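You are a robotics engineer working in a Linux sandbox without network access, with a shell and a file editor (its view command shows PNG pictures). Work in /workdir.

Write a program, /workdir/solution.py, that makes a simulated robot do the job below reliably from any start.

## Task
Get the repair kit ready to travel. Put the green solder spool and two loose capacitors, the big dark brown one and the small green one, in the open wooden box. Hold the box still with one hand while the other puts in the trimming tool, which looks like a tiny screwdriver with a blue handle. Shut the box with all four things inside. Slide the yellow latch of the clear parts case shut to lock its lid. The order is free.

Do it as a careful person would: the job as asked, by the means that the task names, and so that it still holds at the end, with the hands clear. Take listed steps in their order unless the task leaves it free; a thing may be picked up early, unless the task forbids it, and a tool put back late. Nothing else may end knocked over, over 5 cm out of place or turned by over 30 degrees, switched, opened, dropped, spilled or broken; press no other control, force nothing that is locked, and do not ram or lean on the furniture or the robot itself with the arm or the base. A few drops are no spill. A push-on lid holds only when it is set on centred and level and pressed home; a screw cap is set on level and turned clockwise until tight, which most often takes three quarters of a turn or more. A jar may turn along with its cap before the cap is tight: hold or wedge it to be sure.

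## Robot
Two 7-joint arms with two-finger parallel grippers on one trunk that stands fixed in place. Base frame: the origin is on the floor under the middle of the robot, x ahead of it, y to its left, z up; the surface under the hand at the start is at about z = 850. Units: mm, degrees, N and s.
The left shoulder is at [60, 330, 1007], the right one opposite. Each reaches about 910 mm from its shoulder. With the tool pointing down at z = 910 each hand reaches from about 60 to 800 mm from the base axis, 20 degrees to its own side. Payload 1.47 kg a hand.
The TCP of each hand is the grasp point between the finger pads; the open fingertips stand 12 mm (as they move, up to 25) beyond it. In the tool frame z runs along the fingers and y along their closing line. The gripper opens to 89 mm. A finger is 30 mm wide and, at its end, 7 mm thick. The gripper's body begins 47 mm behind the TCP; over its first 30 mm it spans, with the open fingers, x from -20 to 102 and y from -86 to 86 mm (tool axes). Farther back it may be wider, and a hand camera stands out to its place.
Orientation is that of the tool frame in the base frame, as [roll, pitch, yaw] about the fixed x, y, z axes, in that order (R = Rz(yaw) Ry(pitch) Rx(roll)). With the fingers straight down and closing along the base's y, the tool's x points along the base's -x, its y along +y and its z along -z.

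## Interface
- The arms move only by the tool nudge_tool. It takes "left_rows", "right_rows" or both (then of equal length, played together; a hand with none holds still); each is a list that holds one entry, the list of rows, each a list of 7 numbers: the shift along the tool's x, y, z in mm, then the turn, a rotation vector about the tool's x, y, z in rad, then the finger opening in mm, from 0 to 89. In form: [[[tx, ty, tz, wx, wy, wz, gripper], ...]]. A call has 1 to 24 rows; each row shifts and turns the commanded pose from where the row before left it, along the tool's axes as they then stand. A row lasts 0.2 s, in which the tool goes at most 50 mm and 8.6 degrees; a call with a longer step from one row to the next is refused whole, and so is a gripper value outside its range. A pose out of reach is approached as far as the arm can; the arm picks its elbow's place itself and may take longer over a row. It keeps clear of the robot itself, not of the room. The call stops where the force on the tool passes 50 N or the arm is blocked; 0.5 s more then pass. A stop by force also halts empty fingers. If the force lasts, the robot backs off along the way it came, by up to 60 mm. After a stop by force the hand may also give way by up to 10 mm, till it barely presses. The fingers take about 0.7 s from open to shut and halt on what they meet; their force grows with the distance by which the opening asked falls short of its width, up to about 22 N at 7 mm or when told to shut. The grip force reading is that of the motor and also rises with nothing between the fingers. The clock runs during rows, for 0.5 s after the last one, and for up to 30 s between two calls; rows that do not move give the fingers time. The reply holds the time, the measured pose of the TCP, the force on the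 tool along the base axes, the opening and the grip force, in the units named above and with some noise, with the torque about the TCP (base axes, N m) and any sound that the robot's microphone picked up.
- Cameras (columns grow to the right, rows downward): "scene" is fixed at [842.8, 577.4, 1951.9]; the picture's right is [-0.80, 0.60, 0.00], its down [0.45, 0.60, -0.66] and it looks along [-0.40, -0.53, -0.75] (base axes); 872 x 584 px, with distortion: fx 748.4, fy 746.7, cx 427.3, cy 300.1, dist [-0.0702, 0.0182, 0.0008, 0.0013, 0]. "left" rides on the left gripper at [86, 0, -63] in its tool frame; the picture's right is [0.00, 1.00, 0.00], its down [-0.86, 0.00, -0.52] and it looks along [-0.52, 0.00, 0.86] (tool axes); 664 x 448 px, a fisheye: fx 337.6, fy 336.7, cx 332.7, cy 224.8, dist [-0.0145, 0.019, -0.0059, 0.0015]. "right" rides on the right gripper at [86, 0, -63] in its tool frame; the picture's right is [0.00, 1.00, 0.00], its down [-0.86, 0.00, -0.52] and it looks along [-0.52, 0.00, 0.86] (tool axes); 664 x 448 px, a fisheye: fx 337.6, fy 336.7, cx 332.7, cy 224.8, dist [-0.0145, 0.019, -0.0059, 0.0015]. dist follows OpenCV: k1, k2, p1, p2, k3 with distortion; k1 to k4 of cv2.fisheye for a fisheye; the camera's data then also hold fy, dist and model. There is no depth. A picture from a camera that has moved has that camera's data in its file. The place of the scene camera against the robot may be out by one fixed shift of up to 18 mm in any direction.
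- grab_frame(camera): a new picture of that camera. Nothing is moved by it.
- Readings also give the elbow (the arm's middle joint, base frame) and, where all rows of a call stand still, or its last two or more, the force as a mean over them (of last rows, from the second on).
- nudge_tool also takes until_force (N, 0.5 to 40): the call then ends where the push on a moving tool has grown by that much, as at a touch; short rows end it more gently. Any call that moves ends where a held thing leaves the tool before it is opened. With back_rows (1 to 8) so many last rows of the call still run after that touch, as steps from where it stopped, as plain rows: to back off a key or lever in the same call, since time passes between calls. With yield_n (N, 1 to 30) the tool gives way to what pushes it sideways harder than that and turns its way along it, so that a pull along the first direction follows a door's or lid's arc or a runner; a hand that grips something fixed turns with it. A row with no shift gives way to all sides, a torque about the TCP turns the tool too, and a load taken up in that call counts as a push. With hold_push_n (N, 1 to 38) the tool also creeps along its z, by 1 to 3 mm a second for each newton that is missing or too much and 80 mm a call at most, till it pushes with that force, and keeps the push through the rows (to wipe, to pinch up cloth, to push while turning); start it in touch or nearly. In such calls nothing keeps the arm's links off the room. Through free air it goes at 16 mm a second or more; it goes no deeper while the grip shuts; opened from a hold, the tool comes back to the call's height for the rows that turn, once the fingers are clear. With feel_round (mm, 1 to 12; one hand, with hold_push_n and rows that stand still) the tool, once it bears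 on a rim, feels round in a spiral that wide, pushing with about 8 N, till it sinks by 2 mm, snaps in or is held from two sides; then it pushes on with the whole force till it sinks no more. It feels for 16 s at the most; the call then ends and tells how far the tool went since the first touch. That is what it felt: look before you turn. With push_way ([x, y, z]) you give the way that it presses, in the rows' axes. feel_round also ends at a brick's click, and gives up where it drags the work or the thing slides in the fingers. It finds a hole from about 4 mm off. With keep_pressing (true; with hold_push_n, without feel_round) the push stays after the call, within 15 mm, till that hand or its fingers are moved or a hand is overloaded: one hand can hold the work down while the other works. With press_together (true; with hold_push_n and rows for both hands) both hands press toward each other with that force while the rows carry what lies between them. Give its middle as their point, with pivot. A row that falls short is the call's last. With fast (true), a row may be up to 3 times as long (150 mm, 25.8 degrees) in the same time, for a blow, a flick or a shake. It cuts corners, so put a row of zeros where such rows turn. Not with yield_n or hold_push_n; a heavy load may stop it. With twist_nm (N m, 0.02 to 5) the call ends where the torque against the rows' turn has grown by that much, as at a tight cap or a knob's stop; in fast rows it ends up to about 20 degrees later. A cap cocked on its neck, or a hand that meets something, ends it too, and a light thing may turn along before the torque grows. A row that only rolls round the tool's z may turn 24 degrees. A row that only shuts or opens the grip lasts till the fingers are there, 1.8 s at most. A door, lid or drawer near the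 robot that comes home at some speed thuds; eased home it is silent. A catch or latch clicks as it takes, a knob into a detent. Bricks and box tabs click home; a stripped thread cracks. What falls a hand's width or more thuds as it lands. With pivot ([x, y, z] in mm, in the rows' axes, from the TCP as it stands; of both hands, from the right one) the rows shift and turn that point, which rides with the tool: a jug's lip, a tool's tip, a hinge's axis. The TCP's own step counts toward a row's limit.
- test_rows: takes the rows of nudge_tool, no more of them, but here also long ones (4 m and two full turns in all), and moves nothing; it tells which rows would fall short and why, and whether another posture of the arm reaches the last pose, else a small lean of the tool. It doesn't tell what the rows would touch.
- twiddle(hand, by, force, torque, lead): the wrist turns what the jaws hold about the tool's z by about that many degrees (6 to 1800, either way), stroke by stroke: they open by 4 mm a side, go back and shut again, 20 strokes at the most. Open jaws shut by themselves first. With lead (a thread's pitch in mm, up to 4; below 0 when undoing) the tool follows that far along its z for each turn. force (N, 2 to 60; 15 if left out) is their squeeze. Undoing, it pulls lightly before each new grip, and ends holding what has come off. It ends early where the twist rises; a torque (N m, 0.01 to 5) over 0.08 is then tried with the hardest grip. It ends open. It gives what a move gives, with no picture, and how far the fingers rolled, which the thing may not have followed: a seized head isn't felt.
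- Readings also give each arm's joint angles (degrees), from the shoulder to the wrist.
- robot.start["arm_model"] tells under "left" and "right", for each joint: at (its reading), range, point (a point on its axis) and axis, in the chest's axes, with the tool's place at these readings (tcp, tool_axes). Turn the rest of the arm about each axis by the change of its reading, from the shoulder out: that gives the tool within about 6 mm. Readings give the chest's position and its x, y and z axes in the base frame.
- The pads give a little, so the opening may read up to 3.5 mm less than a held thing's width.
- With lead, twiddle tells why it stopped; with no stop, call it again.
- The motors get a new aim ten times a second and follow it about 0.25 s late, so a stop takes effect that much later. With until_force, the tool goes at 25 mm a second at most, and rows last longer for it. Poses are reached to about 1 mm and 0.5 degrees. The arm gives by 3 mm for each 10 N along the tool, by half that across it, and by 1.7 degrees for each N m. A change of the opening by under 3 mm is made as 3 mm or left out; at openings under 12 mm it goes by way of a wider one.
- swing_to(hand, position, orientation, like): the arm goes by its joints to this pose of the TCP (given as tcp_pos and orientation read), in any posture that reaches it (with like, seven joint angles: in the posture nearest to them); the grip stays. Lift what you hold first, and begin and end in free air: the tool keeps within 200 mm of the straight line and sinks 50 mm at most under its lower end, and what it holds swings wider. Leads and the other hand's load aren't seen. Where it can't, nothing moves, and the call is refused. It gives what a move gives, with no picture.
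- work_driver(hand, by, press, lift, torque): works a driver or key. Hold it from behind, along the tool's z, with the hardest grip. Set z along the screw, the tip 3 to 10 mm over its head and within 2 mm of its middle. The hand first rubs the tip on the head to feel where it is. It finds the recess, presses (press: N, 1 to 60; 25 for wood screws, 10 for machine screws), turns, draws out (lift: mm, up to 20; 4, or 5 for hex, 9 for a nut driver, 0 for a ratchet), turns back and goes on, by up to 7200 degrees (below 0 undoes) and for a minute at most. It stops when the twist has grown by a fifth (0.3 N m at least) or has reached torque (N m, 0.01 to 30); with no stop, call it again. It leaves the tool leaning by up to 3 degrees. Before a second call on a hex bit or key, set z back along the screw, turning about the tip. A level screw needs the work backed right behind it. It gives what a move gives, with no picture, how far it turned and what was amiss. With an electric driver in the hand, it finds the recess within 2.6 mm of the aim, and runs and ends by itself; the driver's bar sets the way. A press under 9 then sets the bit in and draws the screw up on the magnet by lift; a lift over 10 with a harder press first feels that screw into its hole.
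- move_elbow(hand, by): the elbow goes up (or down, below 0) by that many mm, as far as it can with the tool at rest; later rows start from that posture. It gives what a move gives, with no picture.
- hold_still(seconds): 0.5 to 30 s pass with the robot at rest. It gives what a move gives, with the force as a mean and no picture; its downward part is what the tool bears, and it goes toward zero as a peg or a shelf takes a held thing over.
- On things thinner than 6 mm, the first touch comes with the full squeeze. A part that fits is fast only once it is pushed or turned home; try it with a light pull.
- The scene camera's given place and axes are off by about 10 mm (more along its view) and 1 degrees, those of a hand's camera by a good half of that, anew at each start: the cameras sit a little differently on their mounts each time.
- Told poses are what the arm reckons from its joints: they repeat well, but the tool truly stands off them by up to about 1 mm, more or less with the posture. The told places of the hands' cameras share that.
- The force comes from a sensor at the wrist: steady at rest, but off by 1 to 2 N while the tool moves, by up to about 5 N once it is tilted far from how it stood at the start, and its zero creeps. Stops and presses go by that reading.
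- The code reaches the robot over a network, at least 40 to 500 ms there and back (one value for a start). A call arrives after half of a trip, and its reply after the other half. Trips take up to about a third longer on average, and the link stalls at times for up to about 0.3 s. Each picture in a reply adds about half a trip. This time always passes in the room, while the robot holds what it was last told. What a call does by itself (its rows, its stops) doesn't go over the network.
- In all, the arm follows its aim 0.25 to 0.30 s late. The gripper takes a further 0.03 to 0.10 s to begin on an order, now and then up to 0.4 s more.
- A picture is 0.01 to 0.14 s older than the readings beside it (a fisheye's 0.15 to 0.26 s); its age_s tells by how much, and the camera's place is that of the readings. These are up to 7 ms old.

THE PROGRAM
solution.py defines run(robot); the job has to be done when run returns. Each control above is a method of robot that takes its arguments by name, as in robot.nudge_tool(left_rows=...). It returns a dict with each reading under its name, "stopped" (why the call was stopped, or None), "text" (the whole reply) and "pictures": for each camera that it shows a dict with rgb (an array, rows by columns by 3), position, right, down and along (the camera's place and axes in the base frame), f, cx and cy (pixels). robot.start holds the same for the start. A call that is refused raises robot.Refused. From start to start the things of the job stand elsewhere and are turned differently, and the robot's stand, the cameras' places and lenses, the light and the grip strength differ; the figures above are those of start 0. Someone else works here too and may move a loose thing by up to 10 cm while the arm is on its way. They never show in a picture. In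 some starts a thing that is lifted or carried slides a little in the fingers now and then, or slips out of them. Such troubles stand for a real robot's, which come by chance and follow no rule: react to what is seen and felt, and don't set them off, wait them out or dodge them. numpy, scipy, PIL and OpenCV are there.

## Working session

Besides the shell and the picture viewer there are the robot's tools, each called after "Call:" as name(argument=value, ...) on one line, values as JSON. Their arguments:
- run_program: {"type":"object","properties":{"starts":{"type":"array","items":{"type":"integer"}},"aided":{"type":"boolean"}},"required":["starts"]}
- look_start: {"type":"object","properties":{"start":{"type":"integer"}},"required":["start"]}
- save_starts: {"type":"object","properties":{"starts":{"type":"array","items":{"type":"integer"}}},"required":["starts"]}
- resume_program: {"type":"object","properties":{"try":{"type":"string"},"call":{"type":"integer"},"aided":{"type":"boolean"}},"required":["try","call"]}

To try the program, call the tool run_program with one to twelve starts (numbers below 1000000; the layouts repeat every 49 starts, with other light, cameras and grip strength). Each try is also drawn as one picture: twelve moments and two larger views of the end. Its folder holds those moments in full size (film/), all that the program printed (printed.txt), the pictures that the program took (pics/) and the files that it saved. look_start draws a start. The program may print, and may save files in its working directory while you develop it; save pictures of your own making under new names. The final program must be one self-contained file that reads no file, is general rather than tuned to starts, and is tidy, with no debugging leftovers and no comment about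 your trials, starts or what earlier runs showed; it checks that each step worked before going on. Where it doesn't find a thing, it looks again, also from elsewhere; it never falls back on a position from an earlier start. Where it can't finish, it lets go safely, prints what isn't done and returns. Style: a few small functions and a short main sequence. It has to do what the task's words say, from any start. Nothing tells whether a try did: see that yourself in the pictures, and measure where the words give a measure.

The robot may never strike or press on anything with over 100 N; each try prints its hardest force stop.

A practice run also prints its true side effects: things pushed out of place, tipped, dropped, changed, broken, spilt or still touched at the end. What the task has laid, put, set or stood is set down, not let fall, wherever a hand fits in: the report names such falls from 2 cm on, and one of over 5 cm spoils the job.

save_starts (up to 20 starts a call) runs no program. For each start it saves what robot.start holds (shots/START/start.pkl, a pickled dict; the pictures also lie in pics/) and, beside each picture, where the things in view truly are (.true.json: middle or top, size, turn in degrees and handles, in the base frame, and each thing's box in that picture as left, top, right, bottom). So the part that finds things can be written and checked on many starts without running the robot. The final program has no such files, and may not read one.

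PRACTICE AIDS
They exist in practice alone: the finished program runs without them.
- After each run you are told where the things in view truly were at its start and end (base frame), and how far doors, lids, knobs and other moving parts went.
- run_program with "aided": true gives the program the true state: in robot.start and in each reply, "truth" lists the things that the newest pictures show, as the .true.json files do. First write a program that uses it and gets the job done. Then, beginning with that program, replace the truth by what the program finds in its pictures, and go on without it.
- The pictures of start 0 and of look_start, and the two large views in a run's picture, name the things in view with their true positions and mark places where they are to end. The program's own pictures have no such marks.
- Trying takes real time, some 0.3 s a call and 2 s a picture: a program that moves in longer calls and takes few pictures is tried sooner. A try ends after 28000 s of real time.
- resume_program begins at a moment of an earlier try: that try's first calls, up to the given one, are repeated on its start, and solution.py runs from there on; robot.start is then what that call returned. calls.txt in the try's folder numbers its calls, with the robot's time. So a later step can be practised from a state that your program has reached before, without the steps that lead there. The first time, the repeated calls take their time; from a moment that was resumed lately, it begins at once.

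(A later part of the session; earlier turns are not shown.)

```bash
cd /workdir/dev; cat p1b.py
```

```text
def box_blocks(lid):
    """The box and its lid; the walls are taken a little thick, so that nothing is planned to graze them."""
    walls = [block((-50, 50), (-75, 75), (0, 5))]
    walls += [turn(z=a) @ block(*spans, (0, RIM)) for a in (0, 180)
              for spans in (((38, 47), (-72, 72)), ((-47, 47), (63, 72)))]
    return np.r_[walls, lid_pose(lid) @ [block((3, 97), (-72, 72), (0, 6.4)), block((90, 104), (-41, -18), (0, 8))]]


def box_solids(lid):
    return corners([block((-47, 47), (-72, 72), (4.6, RIM)), lid_pose(lid) @ block((2, 96), (-72, 72), (0, 6.4))])


def cylinder(length, diameter):
    return prism((-length / 2, length / 2), ring(0, diameter / 2, diameter / 2))


SOLIDS = {"tool": [prism((-22.5, 22.5), np.r_[grid((-6.3, 6.3), (1.5, 7.5)), grid((-5, 5), (0, 9))])],
          "spool": [prism((0, 22), ring(0, 0, 22))[:, ::-1]],
          "big capacitor": [cylinder(32, 18)], "small capacitor": [cylinder(20, 12)],
          "latch": [grid((-9.5, 9.5), (-30.5, 30.5), (57.5, 60)), grid((-9.5, -7), (-30.5, 30.5), (47, 60))]}


def covered(view, solids, margin):
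    """The pixels that lie on these solids or within the margin of them."""
    return view.field(lambda pixels: outline_distance(solids, view.pose, view.rays(pixels))) < margin


def blobs(mask, least):
    """The outlines, as pixels, of the mask's patches of at least that area."""
    found = cv2.findContours(mask.astype(np.uint8), cv2.RETR_EXTERNAL, cv2.CHAIN_APPROX_NONE)[0]
    return [outline[:, 0] for outline in found if cv2.contourArea(outline) >= least]


def filled(view, outline):
    return cv2.fillPoly(np.zeros(view.grey.shape, np.uint8), [outline], 1) > 0


def fit_place(solids, sightings, guess, scales):
    """Fit x, y and turn of solids standing on the table to outlines, given as (view, pixels)."""
    rays = [(view.pose, view.rays(pixels)) for view, pixels in sightings]

    def place(x):
        return shift(x[0], x[1], TABLE) @ turn(z=x[2])

    def misfit(x):
        placed = [apply(place(x), solid) for solid in solids]
        return np.concatenate([outline_distance(placed, *seen) for seen in rays]) - x[3]

    x = robust_fit(lambda x: np.r_[misfit(x), 2 * x[3], (x[2] - guess[2]) / 50], np.r_[guess, 0], scales)
    return place(x), abs(misfit(x)), x[3]


def sample(image, pixels):
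    pixels = np.asarray(pixels, np.float32).reshape(len(pixels), -1, 2)
    return cv2.remap(image.astype(np.float32), pixels[..., 0], pixels[..., 1], cv2.INTER_LINEAR,
                     borderMode=cv2.BORDER_CONSTANT, borderValue=np.nan)


def wood(view):
    red, green, blue = view.tint.transpose(2, 0, 1)
    return (red - green > np.maximum(0.07, 1.5 * (green - blue))) & ~view.hidden


def in_the_open(view, pixels):
    """Those of the pixels that are not next to a hidden part of the picture."""
    return pixels[cv2.dilate(view.hidden.astype(np.uint8), np.ones((7, 7)))[pixels[:, 1], pixels[:, 0]] == 0]


def wood_outline(view):
    return in_the_open(view, np.concatenate(blobs(wood(view), 2000) + [np.zeros((0, 2), int)])[::5])


def box_guesses(views, lid):
    """Rough places of the box, best first: those where most of it falls on wood in the pictures."""
    spots = [view.ground(max(outlines, key=cv2.contourArea), 50).mean(0) for view in views
             if (outlines := blobs(wood(view), 2000))]
    tries = grid(*np.median(spots, 0)[:2, None] + np.arange(-96, 97, 12), np.arange(0, 360, 10))
    marks = np.r_[grid((-43, 0, 43), (-68, 0, 68), (RIM,)), grid((-43, 43), (-68, 68), (8,)),
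                  apply(lid_pose(lid), grid((48, 92), (-68, 0, 68), (3,)))]
    poses = shift(tries[:, 0], tries[:, 1], TABLE) @ turn(z=tries[:, 2])
    points = marks @ poses[:, :3, :3].swapaxes(1, 2) + poses[:, None, :3, 3]
    cost = 0
    for view in views:
        off_wood = cv2.distanceTransform((~(wood(view) | view.hidden)).astype(np.uint8), cv2.DIST_L2, 3)
        penalty = sample(np.minimum(off_wood, 25) + 3 * view.hidden, view.pixels(points))
        cost = cost + np.nan_to_num(penalty, nan=3).sum(1)
    best = [min(np.flatnonzero(tries[:, 2] // 30 == sector), key=cost.__getitem__) for sector in range(12)]
    return tries[sorted(best, key=cost.__getitem__)[:12 if lid else 3]]


def find_box(views, lids, last=None):
    """The pose of the box, or None, and which of these angles its lid has."""
    sightings = [(view, pixels) for view in views if len(pixels := wood_outline(view)) > 30]
    best, share = (None, lids[-1]), 0.65
    for lid in lids if sightings else ():
        for guess in box_guesses(views, lid) if last is None else [(*last[:2, 3], heading_of(last))]:
            pose, misfit, _ = fit_place(box_solids(lid), sightings, guess, (12, 4, 1) if last is None else (4, 1))
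            find_box.n = float(round((misfit < 2).mean(), 2)), len(misfit) #D
            if (misfit < 2).mean() > share:
                best, share = (pose, lid), (misfit < 2).mean()
            if share > 0.85:
                return best
    return best


def standing_out(view):
    """The pixels that do not look like the bare table."""
    light = cv2.morphologyEx(view.grey, cv2.MORPH_CLOSE, np.ones((61, 61), np.uint8))
    mask = (view.grey < 0.6 * np.clip(light, 0.4, 1.1)) | (np.ptp(view.tint, axis=2) > 0.07)
    mask = cv2.morphologyEx(mask.astype(np.uint8), cv2.MORPH_CLOSE, np.ones((3, 3), np.uint8))
    return (cv2.morphologyEx(mask, cv2.MORPH_OPEN, np.ones((3, 3), np.uint8)) > 0) & ~view.hidden


def spool_green(tint):
    return (tint[..., 1] - tint[..., 0] > 0.05) & (tint[..., 1] - tint[..., 2] > 0.03)


def green_hulls(view):
    """Outlines round the green that lies close together, as the two rims of the spool do."""
    green, size = spool_green(view.tint) & ~view.hidden, int(7500 / (view.pose[2, 3] - TABLE))
    for outline in blobs(cv2.dilate(green.astype(np.uint8), np.ones((size, size))), 0):
        hull = cv2.convexHull(np.argwhere(green & filled(view, outline))[:, ::-1])
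        yield from blobs(filled(view, hull), 300)


def kind_of(view, patch, length):
    """Which of the four things a patch may be, by its colour and length."""
    red, green, blue = view.tint[patch].T
    if np.median(blue - green) > 0.14 and np.median(view.grey[patch]) < 0.45 and 38 < length < 65:
        return "tool"
    if spool_green(view.tint[patch]).mean() > 0.05 and 38 < length < 90:
        return "spool"
    if np.percentile(red - green, 25) < -0.035 and np.median(blue - green) < 0.03:
        return "small capacitor" if 14 < length < 38 else None
    brown, sheen = np.percentile([red - green, blue - green], 80, axis=1)
    return "big capacitor" if brown > 0.022 and sheen > max(-0.03, 0.04 - brown) and 26 < length < 56 else None


def rough_place(view, outline, height):
    (x, y), sides, angle = cv2.minAreaRect(view.ground(outline, height)[:, :2].astype(np.float32))
    return np.array([x, y, angle + 90 * (sides[1] > sides[0])]), max(sides)


def toward_tip(views, pose):
    """Turn the trimming tool's pose so that its x points along the thin shaft, in all pictures that show it there."""
    def ridge(view, side):
        strip = apply(pose, grid(side * np.arange(27, 57), np.arange(-8, 8.1, 0.5), (4.5,))).reshape(30, -1, 3)
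        profile = np.median(sample(np.where(view.hidden, np.nan, np.log(view.grey)), view.pixels(strip)), 0)
        steps = [[profile - np.roll(profile, by) for by in (-width, 0, width)] for width in (3, 6)]
        return min(abs(np.median(steps, 1))[:, 6:-6].max(), 0.15)

    handle = apply(pose, grid((-14, 14), (0,), (6,)))
    views = [view for view in views if (sample(view.tint[..., 2] - view.tint[..., 1], view.pixels(handle)) > 0.1).all()]
    vote = np.nansum([ridge(view, 1) - ridge(view, -1) for view in views])
    toward_tip.n = round(float(vote), 2), len(views) #D
    return pose if vote >= 0 else pose @ turn(z=180)


def pieces(view, outline):
    """The outlines of the parts of a patch that hang together only by narrow necks."""
    patch = filled(view, outline)
    scale = np.linalg.norm(view.ground(outline, 9) - view.pose[:3, 3], axis=1).min() / view.lens["f"]
    depth = scale * cv2.distanceTransform(patch.astype(np.uint8), cv2.DIST_L2, 5)
    for neck in (4, 6.5):
        for core in blobs(depth > neck, 4):
            apart = scale * cv2.distanceTransform((~filled(view, core)).astype(np.uint8), cv2.DIST_L2, 5)
            yield from blobs(patch & (apart < 1.3 * neck), 60)


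def recognise(view, outline):
    """What a patch may be, as (name, pose, doubt). The pose of a spool that stands on its rims is raised."""
    guess, length = rough_place(view, outline, 9)
    if length > 90 or guess[0] > 750 or abs(guess[1]) > 550:
        return
    patch = filled(view, cv2.convexHull(outline))
    name, outline = kind_of(view, patch, length), blobs(patch, 0)[0]
    seen = in_the_open(view, outline)
    unseen = 1 - len(seen) / len(outline)
    if name is None or unseen > 0.65:
        return
    on_rims = [([cylinder(22, 44)], 22, spin) for spin in (0, 60, 120) if name == "spool" and unseen < 0.3]
    for solids, rise, spin in [(SOLIDS[name], 0, 0), *on_rims]:
        pose, misfit, swell = fit_place(solids, [(view, seen)], guess + (0, 0, spin), (3, 1))
        error = (misfit.mean() + abs(swell) / 2) / np.sqrt(patch.sum()) + 0.008 * bool(rise)
        if error < 0.1:
            yield name, shift(z=rise) @ pose, error + 0.15 * unseen


def standing(pose):
    return pose[2, 3] > TABLE + 11


def find_things(view):
    """The things that lie on the table: name -> (pose, doubt)."""
    found = [(name, pose, doubt + 0.01) for hull in green_hulls(view)
             for name, pose, doubt in recognise(view, hull) if name == "spool"]
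    for outline in blobs(standing_out(view), 60):
        found += (whole := list(recognise(view, outline)))
        if all(doubt > 0.05 for _, _, doubt in whole):
            found += [sighting for piece in pieces(view, outline) for sighting in recognise(view, piece)]
    return {name: (pose, doubt) for name, pose, doubt in sorted(found, key=lambda sighting: -sighting[2])}


def table_edge(views):
    """The x at which the pale table begins."""
    xs = np.arange(60, 340, 2)
    points = grid(xs, np.arange(-450, 451, 10), (TABLE,)).reshape(len(xs), -1, 3)
    grey = np.hstack([sample(np.where(view.hidden, np.nan, view.grey), view.pixels(points)) for view in views])
    dark = (grey < 0.55).sum(1) > (grey >= 0.55).sum(1)
    return xs[dark].max(initial=xs[0])


def find_latch(view):
    """The pose of the yellow latch, with x the way that it slides shut, or None."""
    red, green, blue = view.tint.transpose(2, 0, 1)
    yellow = (green - blue > 0.13) & (red - blue > 0.26) & (view.grey > 0.15) & ~view.hidden
    for outline in sorted(blobs(yellow, 150), key=cv2.contourArea, reverse=True):
        guess, length = rough_place(view, outline, 57)
        if 52 < length < 80 and 350 < guess[0] < 850 and abs(guess[1]) < 520:
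            guess[2] = guess[2] % 180 - 90
            pose, misfit, swell = fit_place(SOLIDS["latch"], [(view, outline)], guess, (3, 1))
            find_latch.n = np.median(misfit), swell #D
            if np.median(misfit) < 1.5 and abs(swell) < 2.5:
                return pose
    return None
```

```bash
cd /workdir/dev; cat p2.py p3.py
```

```text
# ---------------------------------------------------------------- arms

def downward(heading, lean_x=0.0, lean_y=0.0):
    """Fingers down, the camera looking toward heading; then leaned so that the wrist goes toward +x, +y."""
    return turn(x=-np.asarray(lean_y), y=lean_x) @ turn(z=heading) @ turn(y=180)


def hand_blocks(opening):
    gap, tip = opening / 2, fingertip(opening)
    finger = [((-15.7, 15.7), (gap, gap + 7.2), (tip - 41, tip)),
              ((-8.5, 8.5), (gap + 5, gap + 14), (tip - 45, tip - 11)),
              ((-14, 14), (gap + 4, gap + 25), (tip - 56, tip - 38)),
              ((-15, 15), (0, gap + 45), (tip - 90, tip - 52))]
    rest = [((-26, 26), (-55, 55), (-78, -45)), ((-40, 40), (-55, 55), (-165, -78)),
            ((-58, -31), (-16, 16), (-122, -80)), ((37, 80), (-12, 12), (-132, -83)),
            ((68, 114), (-22, 22), (-107, -56)), ((-44, 44), (-44, 44), (-300, -165))]
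    return np.array([turn(z=a) @ block(*spans) for spans in finger for a in (0, 180)] + [block(*s) for s in rest])


def bar(start, end, radius):
    """Blocks that reach from the start points to the end points."""
    along = unit(end - start)
    across = unit(np.cross(along, (0.01, 0.02, 1)))
    out = shift(*((start + end) / 2).T)
    out[..., :3, :3] = np.stack([(end - start) / 2, radius * across, radius * np.cross(along, across)], -1)
    return out


class Arm:
    """One arm: its kinematics, its moves and its camera."""

    def __init__(self, bench, name):
        self.bench, self.name = bench, name
        model, chest = bench.readings["arm_model"][name], np.array(bench.readings["chest position"])
        self.zero = np.array(model["at"])
        self.low, self.high = np.array(model["range"]).T
        self.points, self.axes = model["point"] + chest, unit(np.array(model["axis"]))
        self.home = pose_of(model["tcp"] + chest, np.array(model["tool_axes"]).T)
        self.side = np.sign(self.points[0, 1])
        self.aim, self.opening = self.tool, 89.0
        self.correction = np.eye(4)
        self.load, self.holds, self.source = NOTHING, None, None

    def read(self, what):
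        return np.array(self.bench.readings[f"{self.name}_{what}"], float)

    @property
    def tool(self):
        return pose_of(self.read("tcp_pos"), Rotation.from_euler("xyz", self.read("orientation"), True).as_matrix())

    @property
    def other(self):
        return next(arm for arm in self.bench.arms if arm is not self)

    def forward(self, joints):
        """For rows of joint angles: the tool's poses, and the points and axes of the joints."""
        moved, points, axes = np.tile(np.eye(4), (len(joints), 1, 1)), [], []
        for point, axis, angle in zip(self.points, self.axes, (joints - self.zero).T):
            points.append(moved[:, :3, :3] @ point + moved[:, :3, 3])
            axes.append(moved[:, :3, :3] @ axis)
            moved = moved @ shift(*point) @ turn(*np.outer(axis, angle)) @ shift(*-point)
        return moved @ self.home, np.stack(points, 1), np.stack(axes, 1)

    def solve(self, goals, spare=6):
        """Elbow-up joint angles for these tool poses, and whether each is reached with degrees to spare."""
        wrist = (goals @ (0, 0, -247, 1))[:, :3] - self.points[0]
        bearing = np.degrees(np.arctan2(wrist[:, 1], wrist[:, 0]))
        joints = np.tile([0.0, 0, 0, 105, 0, 75, 0], (len(goals), 1))
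        joints[:, 0], joints[:, 6] = -self.side * bearing, self.side * (heading_of(goals) - bearing)
        for _ in range(12):
            tools, points, axes = self.forward(joints)
            error = np.c_[(goals - tools)[:, :3, 3] / 300,
                          Rotation.from_matrix(goals[:, :3, :3] @ tools[:, :3, :3].swapaxes(1, 2)).as_rotvec()]
            slope = np.concatenate([np.cross(axes, tools[:, None, :3, 3] - points) / 300, axes], 2)
            slope[:, 2] = 0
            step = (slope @ np.linalg.solve(slope.swapaxes(1, 2) @ slope + 1e-3 * np.eye(6), error[..., None]))[..., 0]
            joints = joints + np.degrees(step / np.maximum(1, abs(step).max(1, keepdims=True) / 0.5))
        joints = wrap(joints)
        inside = ((joints > self.low + spare) & (joints < self.high - spare)).all(1) & (joints[:, 3] > 28 + 2 * spare)
        return joints, inside & (abs(error).max(1) < 0.003)

    def blocks(self, joints=None, opening=None):
        """The hand, the links and the shoulder's housing as blocks, for rows of joint angles or as they stand."""
        joints = self.read("joint angles")[None] if joints is None else joints
        tools, points, _ = self.forward(joints)
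        ends = [points[:, 0], points[:, 3], points[:, 5], (tools @ (0, 0, -247, 1))[:, :3]]
        links = [bar(a - 45 * unit(b - a), b + 45 * unit(b - a), 52) for a, b in zip(ends, ends[1:])]
        shoulder = shift(*self.points[0]) @ turn(z=-self.side * (joints[:, 0] + 90))
        housing = shoulder @ block((0, 105), (-35, 35), (-60, 90))
        hand = tools[:, None] @ hand_blocks(self.opening if opening is None else opening)
        return np.concatenate([hand, np.stack([*links, housing], 1)], 1)

    def room(self, ways, opening, obstacles, load=NOTHING, far=8, spare=6, parked=True):
        """For each row of tool poses, the least gap between hand and obstacles; -99 if it is out of reach."""
        out, parts = np.full(len(ways), float(far)), np.r_[hand_blocks(opening), load]
        shoulder = [block((-90, 90), (-90, 90), (-300, 340)), block((0, 142 if parked else 90), (-60, 60), (-300, 120))]
        obstacles = np.r_[obstacles, shift(*self.other.points[0]) @ shoulder]
        for poses in ways.swapaxes(0, 1):
            if (live := out > 0).any():
                out[live] = np.minimum(out[live], gaps(poses[live, None] @ parts, obstacles, far))
        if (live := out > 0).any():
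            joints, reached = self.solve(ways[live].reshape(-1, 4, 4), spare)
            smooth = np.ptp(joints[:, 6].reshape(live.sum(), -1), axis=1) < 180
            out[live] = np.where(reached.reshape(live.sum(), -1).all(1) & smooth, out[live], -99)
        return out

    def call(self, control, **arguments):
        """Use a control of the robot; gives the reason if it was stopped."""
        self.bench.readings = reply = getattr(self.bench.robot, control)(**arguments)
        return reply["stopped"]

    def settle(self, stopped):
        slack = np.linalg.inv(self.aim) @ self.tool
        if stopped or np.linalg.norm(slack[:3, 3]) > 3 or np.trace(slack) < 3.9993:
            self.aim = self.tool
        return stopped

    def follow(self, way, opening=None, step=40, **options):
        """Go through these poses in straight lines; gives the reason if the move was stopped."""
        rows, passed, way = [], [], np.reshape(way, (-1, 4, 4))
        for goal, width in zip(way, np.broadcast_to(self.opening if opening is None else opening, len(way))):
            change = np.linalg.inv(self.aim) @ goal
            spin = Rotation.from_matrix(change[:3, :3]).as_rotvec()
            count = int(max(np.linalg.norm(change[:3, 3]) / step, np.degrees(np.linalg.norm(spin)) / 8)) + 1
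            for i in range(count):
                travel = Rotation.from_rotvec(-spin * i / count).apply(change[:3, 3] / count)
                rows.append([*travel.tolist(), *(spin / count).tolist(), float(width)])
            passed.extend(np.linspace(self.aim, goal, count + 1)[1:])
            self.aim, self.opening = goal, float(width)
        for first in range(0, len(rows), 24):
            stopped = self.call("nudge_tool", **{self.name + "_rows": [rows[first:first + 24]]}, **options)
            if stopped or distance(self.tool, passed[first:first + 24][-1]) > 15:
                break
        return self.settle(stopped)

    def move(self, way, opening=None, step=40):
        """Follow a way that ought to be free."""
        goal, stopped = np.reshape(way, (-1, 4, 4))[-1], self.follow(way, opening, step)
        if not stopped and 3 < distance(self.tool, goal) < 25:
            stopped = self.follow(goal, step=step)
        if stopped or distance(self.tool, goal) > 6:
            raise Trouble(f"the {self.name} hand did not get there ({stopped})")

    def touch(self, goal):
        """Go gently toward the goal and stop at a touch; gives how far it falls short."""
        self.follow(goal, step=5, until_force=4)
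        return distance(self.tool, goal)

    def grip(self, opening):
        self.opening = float(opening)
        self.settle(self.call("nudge_tool", **{self.name + "_rows": [[[0, 0, 0, 0, 0, 0, self.opening]]]}))
        return float(self.read("width"))

    def swing(self, goal):
        """Go by the joints, high above the table, into the elbow-up posture; does nothing where that can't be."""
        angles = Rotation.from_matrix(goal[:3, :3]).as_euler("xyz", degrees=True)
        try:
            stopped = self.call("swing_to", hand=self.name, position=goal[:3, 3].tolist(),
                                orientation=angles.tolist(), like=self.solve(goal[None])[0][0].tolist())
        except self.bench.robot.Refused:
            return
        self.aim = goal
        if self.settle(stopped):
            raise Trouble(f"the {self.name} arm was stopped")

    def route(self, goal):
        """A free way to the goal; with a load it rather goes round an obstacle than over it."""
        ends = self.solve(np.array([self.aim, goal]))[0]
        count = int(max(distance(self.aim, goal) / 24, np.ptp(ends, axis=0).max() / 6)) + 2
        line, share = self.forward(np.linspace(*ends, count))[0], np.linspace(0, 1, count)
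        line[:, :3, 3] = np.linspace(self.aim[:3, 3], goal[:3, 3], count)
        line[[0, -1]] = self.aim, goal
        aside = unit(np.cross((goal - self.aim)[:3, 3] + (0, 1, 0), (0, 0, 1)))
        obstacles, width = self.bench.obstacles(), float(self.read("width"))
        shapes = grid(range(900, 1150, 40), (0, 70, -70, 140, -140, 210, -210), (0, 0.2, 0.45))
        shapes = shapes[shapes[:, 0] > min(line[:, 2, 3].min() - 40, 1139)]
        shapes = shapes[np.argsort(abs(shapes) @ (4 if len(self.load) else 1, 0.5, -60))]
        for least, (level, bulge, ramp) in itertools.product((18, 6), shapes):
            bend = np.clip((0.5 - abs(share - 0.5)) / ramp, 0, 1) if ramp else 1
            bent = shift(*bend * bulge * aside[:2, None], bend * np.maximum(0, level - line[:, 2, 3])) @ line
            way = np.concatenate([between(*leg, 26) for leg in zip([self.aim, *bent], [*bent, goal])])
            need = np.minimum(least, np.minimum(distance(way, self.aim), distance(way, goal)) / 4)
            room = self.room(way[:, None], width, obstacles, far=20, spare=0, parked=False)
            if (room > need).all() and self.clear(way, need):
                print('  route', least, level, bulge, ramp) if len(self.load) else 0 #D
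                return way
        raise Trouble(f"no free way for the {self.name} hand")

    def clear(self, way, need):
        """Whether this arm keeps off the other one on that way, and its load off everything."""
        other = self.other.blocks()[0]
        if len(self.load):
            if (gaps(way[:, None] @ self.load, np.r_[self.bench.obstacles(), other], 6) < np.minimum(need, 5)).any():
                return False
        return (gaps(self.blocks(self.solve(way)[0]), other, 30) > 1.5 * need).all()

    def top(self, pose):
        """The pose, lifted high above the table and brought within the arm's reach."""
        inward = unit((self.points[0] - pose[:3, 3])[:2])
        tops = shift(*np.outer(inward, (0, 60, -60, 120, 180)), max(0, HIGH - pose[2, 3])) @ pose
        return tops[np.argmax(self.solve(tops)[1])]

    def travel(self, goal, opening=None):
        """Go to the goal: an empty hand swings over high up, a loaded one stays low."""
        opening = self.opening if opening is None else opening
        tops = np.array([self.top(self.aim), self.top(goal)])
        tops = tops[1:] if self.aim[2, 3] > HIGH - 30 else tops
        if not len(self.load) and self.solve(tops)[1].all() and self.clear(tops, 4):
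            if len(tops) > 1:
                self.move(self.route(tops[0]))
            self.swing(tops[-1])
        if opening < self.opening:
            self.grip(opening)
        if not np.allclose(self.aim, goal):
            self.move(self.route(goal))
        if opening > self.opening:
            self.grip(opening)
        sunk = self.forward(self.solve(goal[None])[0])[1][0, 3, 2] - self.read("elbow")[2]
        if sunk > 25:
            self.settle(self.call("move_elbow", hand=self.name, by=float(sunk)))

    def park(self):
        goal = shift(100, self.side * 740, HIGH) @ downward(self.side * -90)
        if distance(self.aim, goal) > 10:
            self.travel(goal)

    def view(self, picture, tool, opening):
        view = View(picture, self.correction)
        own = finger_solids(opening) + corners(np.r_[[block((-24, 24), (-53, 53), (-120, -47))], self.load])
        view.hidden |= covered(view, [apply(tool, solid) for solid in own], 3)
        return view

    def picture(self):
        self.call("hold_still", seconds=0.5)
        self.aim = self.tool
        picture = self.bench.robot.grab_frame(camera=self.name)["pictures"][self.name]
        return picture, self.tool, float(self.read("width"))

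    def look(self):
        view = self.view(*self.picture())
        view.hidden |= covered(view, corners(self.other.blocks()[0]), 3)
        return view


# ---------------------------------------------------------------- the bench

Thing = collections.namedtuple("Thing", "width height symmetry slot blocks")
THINGS = {
    "tool": Thing(13, 9, 360, (12, -36, 0, 87),
                  np.array([block((-23, 23), (-6.5, 6.5), (0, 9)), block((23, 59), (-2, 2), (2.5, 6.5))])),
    "small capacitor": Thing(12, 12, 180, (17.5, 37.5, 8, 0),
                             np.array([block((-10, 10), (-6, 6), (0, 12)), block((-18, 18), (-3, 3), (5, 7))])),
    "spool": Thing(44, 22, 15, (-13.5, 19, 9, 0),
                   turn(z=np.arange(4) * 45) @ block((-22, 22), (-9.1, 9.1), (0, 22))),
    "big capacitor": Thing(18, 18, 180, (-10.5, -34.5, 12, 0),
                           np.array([block((-16, 16), (-9, 9), (0, 18)), block((-24.5, 24.5), (-4, 4), (8, 13))]))}
CASE = block((-10, 190), (-150, 150), (0, 60))[None]
CELL = 8
CELLS = grid(np.arange(120, 760, CELL), np.arange(-560, 640, CELL), (TABLE + 8,)).reshape(80, -1, 3)
LOOKOUTS = ((340, 220, 20), (430, 230, 5), (360, 20, 20))
MORE_LOOKOUTS = ((270, 100, 25), (480, 90, 20), (330, 340, 20), (480, 330, 25), (340, -120, 20))


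class Bench:
    """The robot and what is known of the things on the table."""

    def __init__(self, robot):
        self.robot, self.readings = robot, robot.start
        self.arms = [Arm(self, "left"), Arm(self, "right")]
        self.box, self.box_home, self.front, self.lid, self.latch, self.edge = None, None, None, LID_OPEN, None, 0
        self.loose, self.packed, self.dropped, self.views, self.troubled = {}, {}, {}, [], True
< truncated lines 274-298 >
...oncatenate(known)), 4)
        view.hidden |= view.field(lambda pixels: view.ground(pixels, 0)[:, 0]) < self.edge + 4
        return {name: (toward_tip(self.views, pose) if name == "tool" else pose,
                       doubt + np.linalg.norm((view.pose - pose)[:2, 3]) / 4000)
                for name, (pose, doubt) in find_things(view).items() if name not in besides}

    def map_clutter(self, view):
        """Mark the cells of the table on which the picture shows something other than the loose things."""
        mask = standing_out(view)
        for name, pose in self.loose.items():
            mask &= ~covered(view, corners(pose @ THINGS[name].blocks), 2200 / distance(view.pose, pose))
        mask = cv2.morphologyEx(mask.astype(np.uint8), cv2.MORPH_CLOSE, np.ones((7, 7)))
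        mask = cv2.morphologyEx(mask, cv2.MORPH_OPEN, np.ones((7, 7)))
        taken = sample(np.where(view.hidden, np.nan, mask), view.pixels(CELLS))
        clear_sight = np.isfinite(taken) & (unit(view.pose[:3, 3] - CELLS)[..., 2] > 0.6)
        self.clutter[clear_sight] = taken[clear_sight] > 0.5

    def take_in(self):
        """Find the box, the latch, the loose things and the clutter anew in the pictures."""
        views = copy.deepcopy(self.views)
        self.edge, self.loose = table_edge(views), {}
        self.box, self.lid = find_box(views, (LID_OPEN,) if self.front is None else (0, LID_OPEN))
        latches = [(distance(view.pose, pose), pose) for view in views if (pose := find_latch(view)) is not None]
        self.latch = min(latches, key=lambda pair: pair[0], default=(0, self.latch))[1]
        if self.box is None:
            return
        if not self.lid and self.box[:3, 0] @ self.front < 0:
            self.box = self.box @ turn(z=180)
        self.front = self.box[:3, 0]
        for _ in range(2):
            sightings = [sighting for view in views for sighting in self.spot(view, self.loose).items()]
            for name, (pose, doubt) in sorted(sightings, key=lambda sighting: -sighting[1][1]):
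                if name not in self.packed or doubt < 0.12:
                    self.packed.pop(name, None)
                    self.loose[name] = pose
        self.clutter[:] = False
        for view in views:
            self.map_clutter(view)

    def follow_box(self, view):
        """Correct the box's pose from a close picture."""
        view.hidden |= covered(view, corners([self.box @ block((-39, 39), (-64, 64), (RIM - 1, RIM))]), 0)
        pose, _ = find_box([view], [self.lid], self.box)
        if pose is None or distance(pose, self.box) > 10 or abs(wrap(heading_of(pose) - heading_of(self.box))) > 6:
            raise Trouble("the box is not where it was")
        print('  box moved by', (np.linalg.inv(self.box) @ pose)[:2, 3].round(1), round(wrap(heading_of(pose) - heading_of(self.box)), 1), find_box.n) #D
        self.box = pose

    def missing(self):
        return [name for name in THINGS if name not in self.loose and name not in self.packed] + [
            name for name in ("box", "latch") if getattr(self, name) is None]


def lookout(arm, x, y, lean):
    arm.other.park()
    arm.travel(shift(x, arm.side * y, TABLE + 280) @ downward(arm.side * 20, lean), 89)


def look_around(arm):
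    """Pictures of the table from a few places, which also serve to calibrate the camera on the fingers."""
    shots = []
    for place in LOOKOUTS + MORE_LOOKOUTS:
        lookout(arm, *place)
        shots.append(arm.picture())
        if len(shots) >= len(LOOKOUTS):
            correction = calibrate([View(shot[0]) for shot in shots], *shots[-1][1:])
            if correction is not None:
                arm.correction = correction
                return [arm.view(*shot) for shot in shots]
    raise Trouble(f"the {arm.name} camera does not see its fingers")


def survey(bench, thorough=False):
    """Look the table over with both hands, and from further places while something is missing."""
    bench.views = [view for arm in bench.arms for view in look_around(arm)]
    bench.take_in()
    for arm, place in itertools.product(bench.arms[::-1], MORE_LOOKOUTS):
        if thorough or bench.missing():
            lookout(arm, *place)
            bench.views.append(arm.look())
            bench.take_in()
    print('  survey', bench.edge, getattr(find_box, 'n', 0), {k[:3]: (*p[:2, 3].round().tolist(), round(heading_of(p))) for k, p in {**bench.loose, 'box': bench.box, 'latch': bench.latch}.items() if p is not None}, bench.missing()) #D


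# ---------------------------------------------------------------- planning

def ranked(costs, room, least, worth=2):
    """Indices of the candidates with at least that much room, the cheap and roomy ones first."""
    for batch in np.array_split(np.argsort(costs), len(costs) // 250 + 1):
        if len(batch):
            gap = room(batch)
            order = np.argsort(costs[batch] - worth * gap)
            yield from batch[order][gap[order] > least]


def over_grasp(grasp):
    return grasp @ shift(z=-55)


def grasp_room(bench, arm, name, grasps):
    ways = np.stack([grasps, grasps @ shift(z=-25), over_grasp(grasps), shift(z=50) @ over_grasp(grasps)], 1)
    return arm.room(ways, THINGS[name].width + 14, bench.obstacles(without=name))


def grasps_of(bench, arm, name, lean):
    """Ways to pick a thing up with at most that lean, as (pose of the thing, pose of the hand)."""
    thing, opening = THINGS[name], THINGS[name].width + 14
    styles = grid(np.arange(0, 360, min(thing.symmetry, 180)), np.arange(-30, 31, 10),
                  (0,) if name == "spool" else (-16, -8, 0, 8, 16), (0, -11, 11))
    spin, pitch, roll, off_middle = styles[styles[:, 1] * styles[:, 3] == 0].T
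    turned = downward(0, pitch, roll)
    sag = abs(turned[:, 2, :2]) @ (15, opening / 2 + 6)
    depth = (thing.height / 2 - 1.5 - sag) / abs(turned[:, 2, 2])
    toward_corner = np.clip(pitch / 2, -11, 11) * (thing.height < 20)
    depth += abs(turned[:, 2, 0] * toward_corner / turned[:, 2, 2])
    frames = bench.loose[name] @ turn(z=spin)
    middle = shift(off_middle - 8 * (name == "tool") * np.cos(np.radians(spin)), 0, thing.height / 2)
    grasps = frames @ middle @ turned @ shift(toward_corner, 0, depth - fingertip(thing.width))
    if thing.symmetry == 360:
        frames[:] = bench.loose[name]
    costs = np.hypot(pitch, 1.5 * roll)
    usable = np.flatnonzero((costs <= lean) & (depth > thing.width / 2 * abs(turned[:, 2, 1])))
    frames, grasps, costs = frames[usable], grasps[usable], costs[usable]
    costs = costs + abs(arm.solve(grasps)[0][:, 6]) / 30 + 5 * abs(off_middle[usable])

    def room(batch):
        eyes = (over_grasp(grasps[batch]) @ (86, 0, -63, 1))[:, :3]
        sight = bar(eyes, (frames[batch] @ (0, 0, thing.height, 1))[:, :3], 14)
        in_view = gaps(sight[:, None], bench.box @ box_blocks(bench.lid), 1) > 0
        return np.where(in_view, grasp_room(bench, arm, name, grasps[batch]), -1)

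    return ((frames[i], grasps[i]) for i in ranked(costs, room, 2.5))


def places_of(bench, arm, name, held, lean):
    """Poses of the hand, in the box's frame, that put a thing held like this into the box, near its slot."""
    thing, count, rng = THINGS[name], 3000, bench.rng
    mirror = rng.choice((-1, 1), count)
    if "tool" in bench.packed:
        mirror[:] = -np.sign(bench.packed["tool"][1, 3])
    noise = rng.normal(size=(6, count)) * rng.random(count) ** 1.3
    x, y = thing.slot[0] + 12 * noise[0], mirror * (thing.slot[1] + 24 * noise[1])
    heading = mirror * (thing.slot[3] + 50 * noise[2]) + (thing.symmetry < 360) * rng.choice((0, 180), count)
    tilt = noise[3:5] * lean * rng.choice((0.5, 1.5), count)
    most = min(16 if lean < 30 else 24, RIM - FLOOR - thing.height - 3)
    rise = np.clip(thing.slot[2] + noise[5] * max(15, lean), 0, most)
    poses = shift(x, y, 0) @ turn(*tilt) @ turn(z=heading)
    poses[:, 2, 3] = FLOOR + rise - lowest(poses[:, None] @ thing.blocks)
    slant = np.hypot(*tilt)
    costs = 0.6 * slant + 0.3 * rise + np.hypot(12 * noise[0], 24 * noise[1]) + 5 * abs(noise[2])
    usable = (slant <= lean) & (poses[:, 2, 3] < FLOOR + max(18, most + 2)) & (abs(x) < 34) & (abs(y) < 58)
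    places, costs, obstacles = poses[usable] @ np.linalg.inv(held), costs[usable], bench.obstacles(without=name)

    def room(batch):
        ways = bench.box @ shift(z=np.array([0, 18, 36, 85])) @ places[batch, None]
        return arm.room(ways, thing.width + 6, obstacles, held @ thing.blocks, far=bench.margin)

    return (places[i] for i in ranked(costs, room, 0.5, worth=5))


def over_pinch(pinch):
    return shift(z=60) @ pinch


def pinches_of(bench, arm):
    """Poses of the hand, in the box's frame, that hold the box by a wall, with the arm's blocks there."""
    walls = [(shift(43.75, 0, RIM) @ turn(z=side * 90), (30, 42, 52)) for side in (-1, 1)]
    walls += [(shift(0, side * 68.75, RIM), (5, 16, 27)) for side in (-1, 1)]
    pinches = np.array([wall @ shift(along, 0, -16) @ downward(heading, lean)
                        @ shift(np.sign(lean) * (15 if heading == 0 else -15), 0, -fingertip(7))
                        for wall, spots in walls
                        for along, heading, lean in grid(spots, (0, 180), (0, 15, 28, 40, 50, 60, 70))])
    ways = bench.box @ shift(z=np.array([0, 25, 60, 110])) @ pinches[:, None]
    pinches = pinches[arm.room(ways, 20, bench.obstacles(without="tool"), parked=False) > 2.5]
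    return pinches, arm.blocks(arm.solve(bench.box @ pinches)[0], 20) if len(pinches) else None


def pinch_beside(bench, arm, name, held, place, pinches, blocks):
    """The pinch that leaves the most room to the arm that puts a thing in, or None."""
    if not len(pinches):
        return None
    way = bench.box @ shift(z=np.array([0, 40, 85])) @ place
    room = gaps(blocks, arm.blocks(arm.solve(way)[0], THINGS[name].width + 6).reshape(-1, 4, 4), 45)
    room[gaps(blocks, (way[:, None] @ held @ THINGS[name].blocks).reshape(-1, 4, 4), 8) < 5] = 0
    best = np.argmax(room - 10 * (1 + pinches[:, 2, 2]) + 2 * bench.rng.random(len(room)))
    return pinches[best] if room[best] > 30 else None


Plan = collections.namedtuple("Plan", "arm held place pinch")


def plan_place(bench, arm, name, held, lean):
    """Where a thing held like this goes in the box and, for the trimming tool, the other hand's hold; or None."""
    holds = pinches_of(bench, arm.other) if name == "tool" else None
    for place in itertools.islice(places_of(bench, arm, name, held, lean), 2 * lean):
        pinch = holds and pinch_beside(bench, arm, name, held, place, *holds)
        if holds is None or pinch is not None:
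            return Plan(arm, held, place, pinch)
    return None


def plan_packing(bench, name, known):
    """Choose the hand, the grasp and the place for a thing, or None; known keeps the places worked out so far."""
    def stretch(arm):
        return max(np.linalg.norm(pose[:2, 3] - arm.points[0, :2]) for pose in (bench.box, bench.loose[name]))

    choices = itertools.product((11, 22, 34), sorted(bench.arms, key=stretch))
    for lean, arm in sorted(choices, key=lambda choice: bench.goes[name, choice[1]] // 2):
        for frame, grasp in itertools.islice(grasps_of(bench, arm, name, lean), 30):
            held = np.linalg.inv(grasp) @ frame
            key = lean, arm, *held.round(2).flat
            if key not in known:
                known[key] = plan_place(bench, arm, name, held, lean)
            if known[key]:
                bench.loose[name] = frame
                return known[key]
    return None


def plan_relay(bench, name, known):
    """A grasp and a free spot on the table from where the thing can then be packed, or None."""
    start, thing = bench.loose[name], THINGS[name]
    spots = bench.rng.uniform((bench.edge + 70, -250, 0), (480, 250, 360), (600, 3))
    spots = shift(spots[:, 0], spots[:, 1], TABLE) @ turn(z=spots[:, 2])
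    around = gaps(spots[:, None] @ thing.blocks, bench.obstacles(without=name)[1:], 80)
    costs = np.linalg.norm(spots[:, :2, 3] - (360, 0), axis=1) / 4 - around
    options = [(arm, frame, np.linalg.inv(grasp) @ frame) for lean in (11, 34) for arm in bench.arms[::-1]
               for frame, grasp in itertools.islice(grasps_of(bench, arm, name, lean), 1)]
    for arm, frame, held in options:
        usable = (around > 30) & (grasp_room(bench, arm, name, spots @ np.linalg.inv(held)) > 3)
        for spot in spots[usable][np.argsort(costs[usable])[:8]]:
            bench.loose[name] = spot
            packable = plan_packing(bench, name, known)
            bench.loose[name] = frame if packable else start
            if packable:
                return Plan(arm, held, spot @ np.linalg.inv(held), None)
    return None


def way_of_box(start, goal):
    share = np.linspace(0, 1, 21)[1:]
    spin = wrap(heading_of(goal) - heading_of(start))
    return shift(*np.outer((goal - start)[:3, 3], share)) @ start @ turn(z=spin * share)


def slides_of(bench):
    """Free ways for the box; first the short ones that end clear of the loose things and handy for both arms."""
    reach, bearing, spin = grid((35, 70, 110), np.radians(np.arange(0, 360, 45)), (0, -25, 25, -55, 55)).T
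    goals = shift(reach * np.cos(bearing), reach * np.sin(bearing)) @ bench.box @ turn(z=spin)
    blocks, obstacles = box_blocks(bench.lid), bench.obstacles(with_box=False)[1:]
    loose = np.concatenate([pose @ THINGS[name].blocks for name, pose in bench.loose.items()])
    awkward = np.linalg.norm(goals[:, :2, 3] - (380, 100), axis=1) / 3 + 40 * np.maximum(0, goals[:, 1, 0])
    costs = (reach + abs(spin)) / 5 + awkward - gaps(goals[:, None] @ blocks, loose, 80)
    for goal in goals[np.argsort(costs)]:
        way = way_of_box(bench.box, goal)
        room = gaps(way[:, None] @ blocks, obstacles, 9)
        if room[-1] > 8 and room.min() > 1 and goal[0, 3] - abs(goal[0, :2]) @ (50, 75) > bench.edge:
            yield way


def packable_with(bench, name, box):
    """Whether, with the box in that pose, a hand could pick the thing up and a hand could put it in."""
    bench = copy.copy(bench)
    bench.box = box
    holds = [np.linalg.inv(grasp) @ frame for arm in bench.arms
             for frame, grasp in itertools.islice(grasps_of(bench, arm, name, 34), 2)]
    return any(plan_place(bench, arm, name, held, 22) for held in holds for arm in bench.arms)


def plan_slide(bench, ways):
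    """The first of these ways of the box along which a hand can draw it; gives (arm, pinch, way)."""
    pinches = [(arm, pinch) for arm in bench.arms for pinch in pinches_of(bench, arm)[0]]
    pinches.sort(key=lambda pair: pair[1][2, 2])
    for way in ways:
        boxes = np.r_[[bench.box], way[1::2], [shift(z=60) @ way[-1]]]
        for arm, pinch in pinches:
            if arm.room((boxes @ pinch)[None], 20, bench.obstacles(with_box=False))[0] > 2.5:
                return arm, pinch, way
    raise Trouble("no way to make room by moving the box")
```

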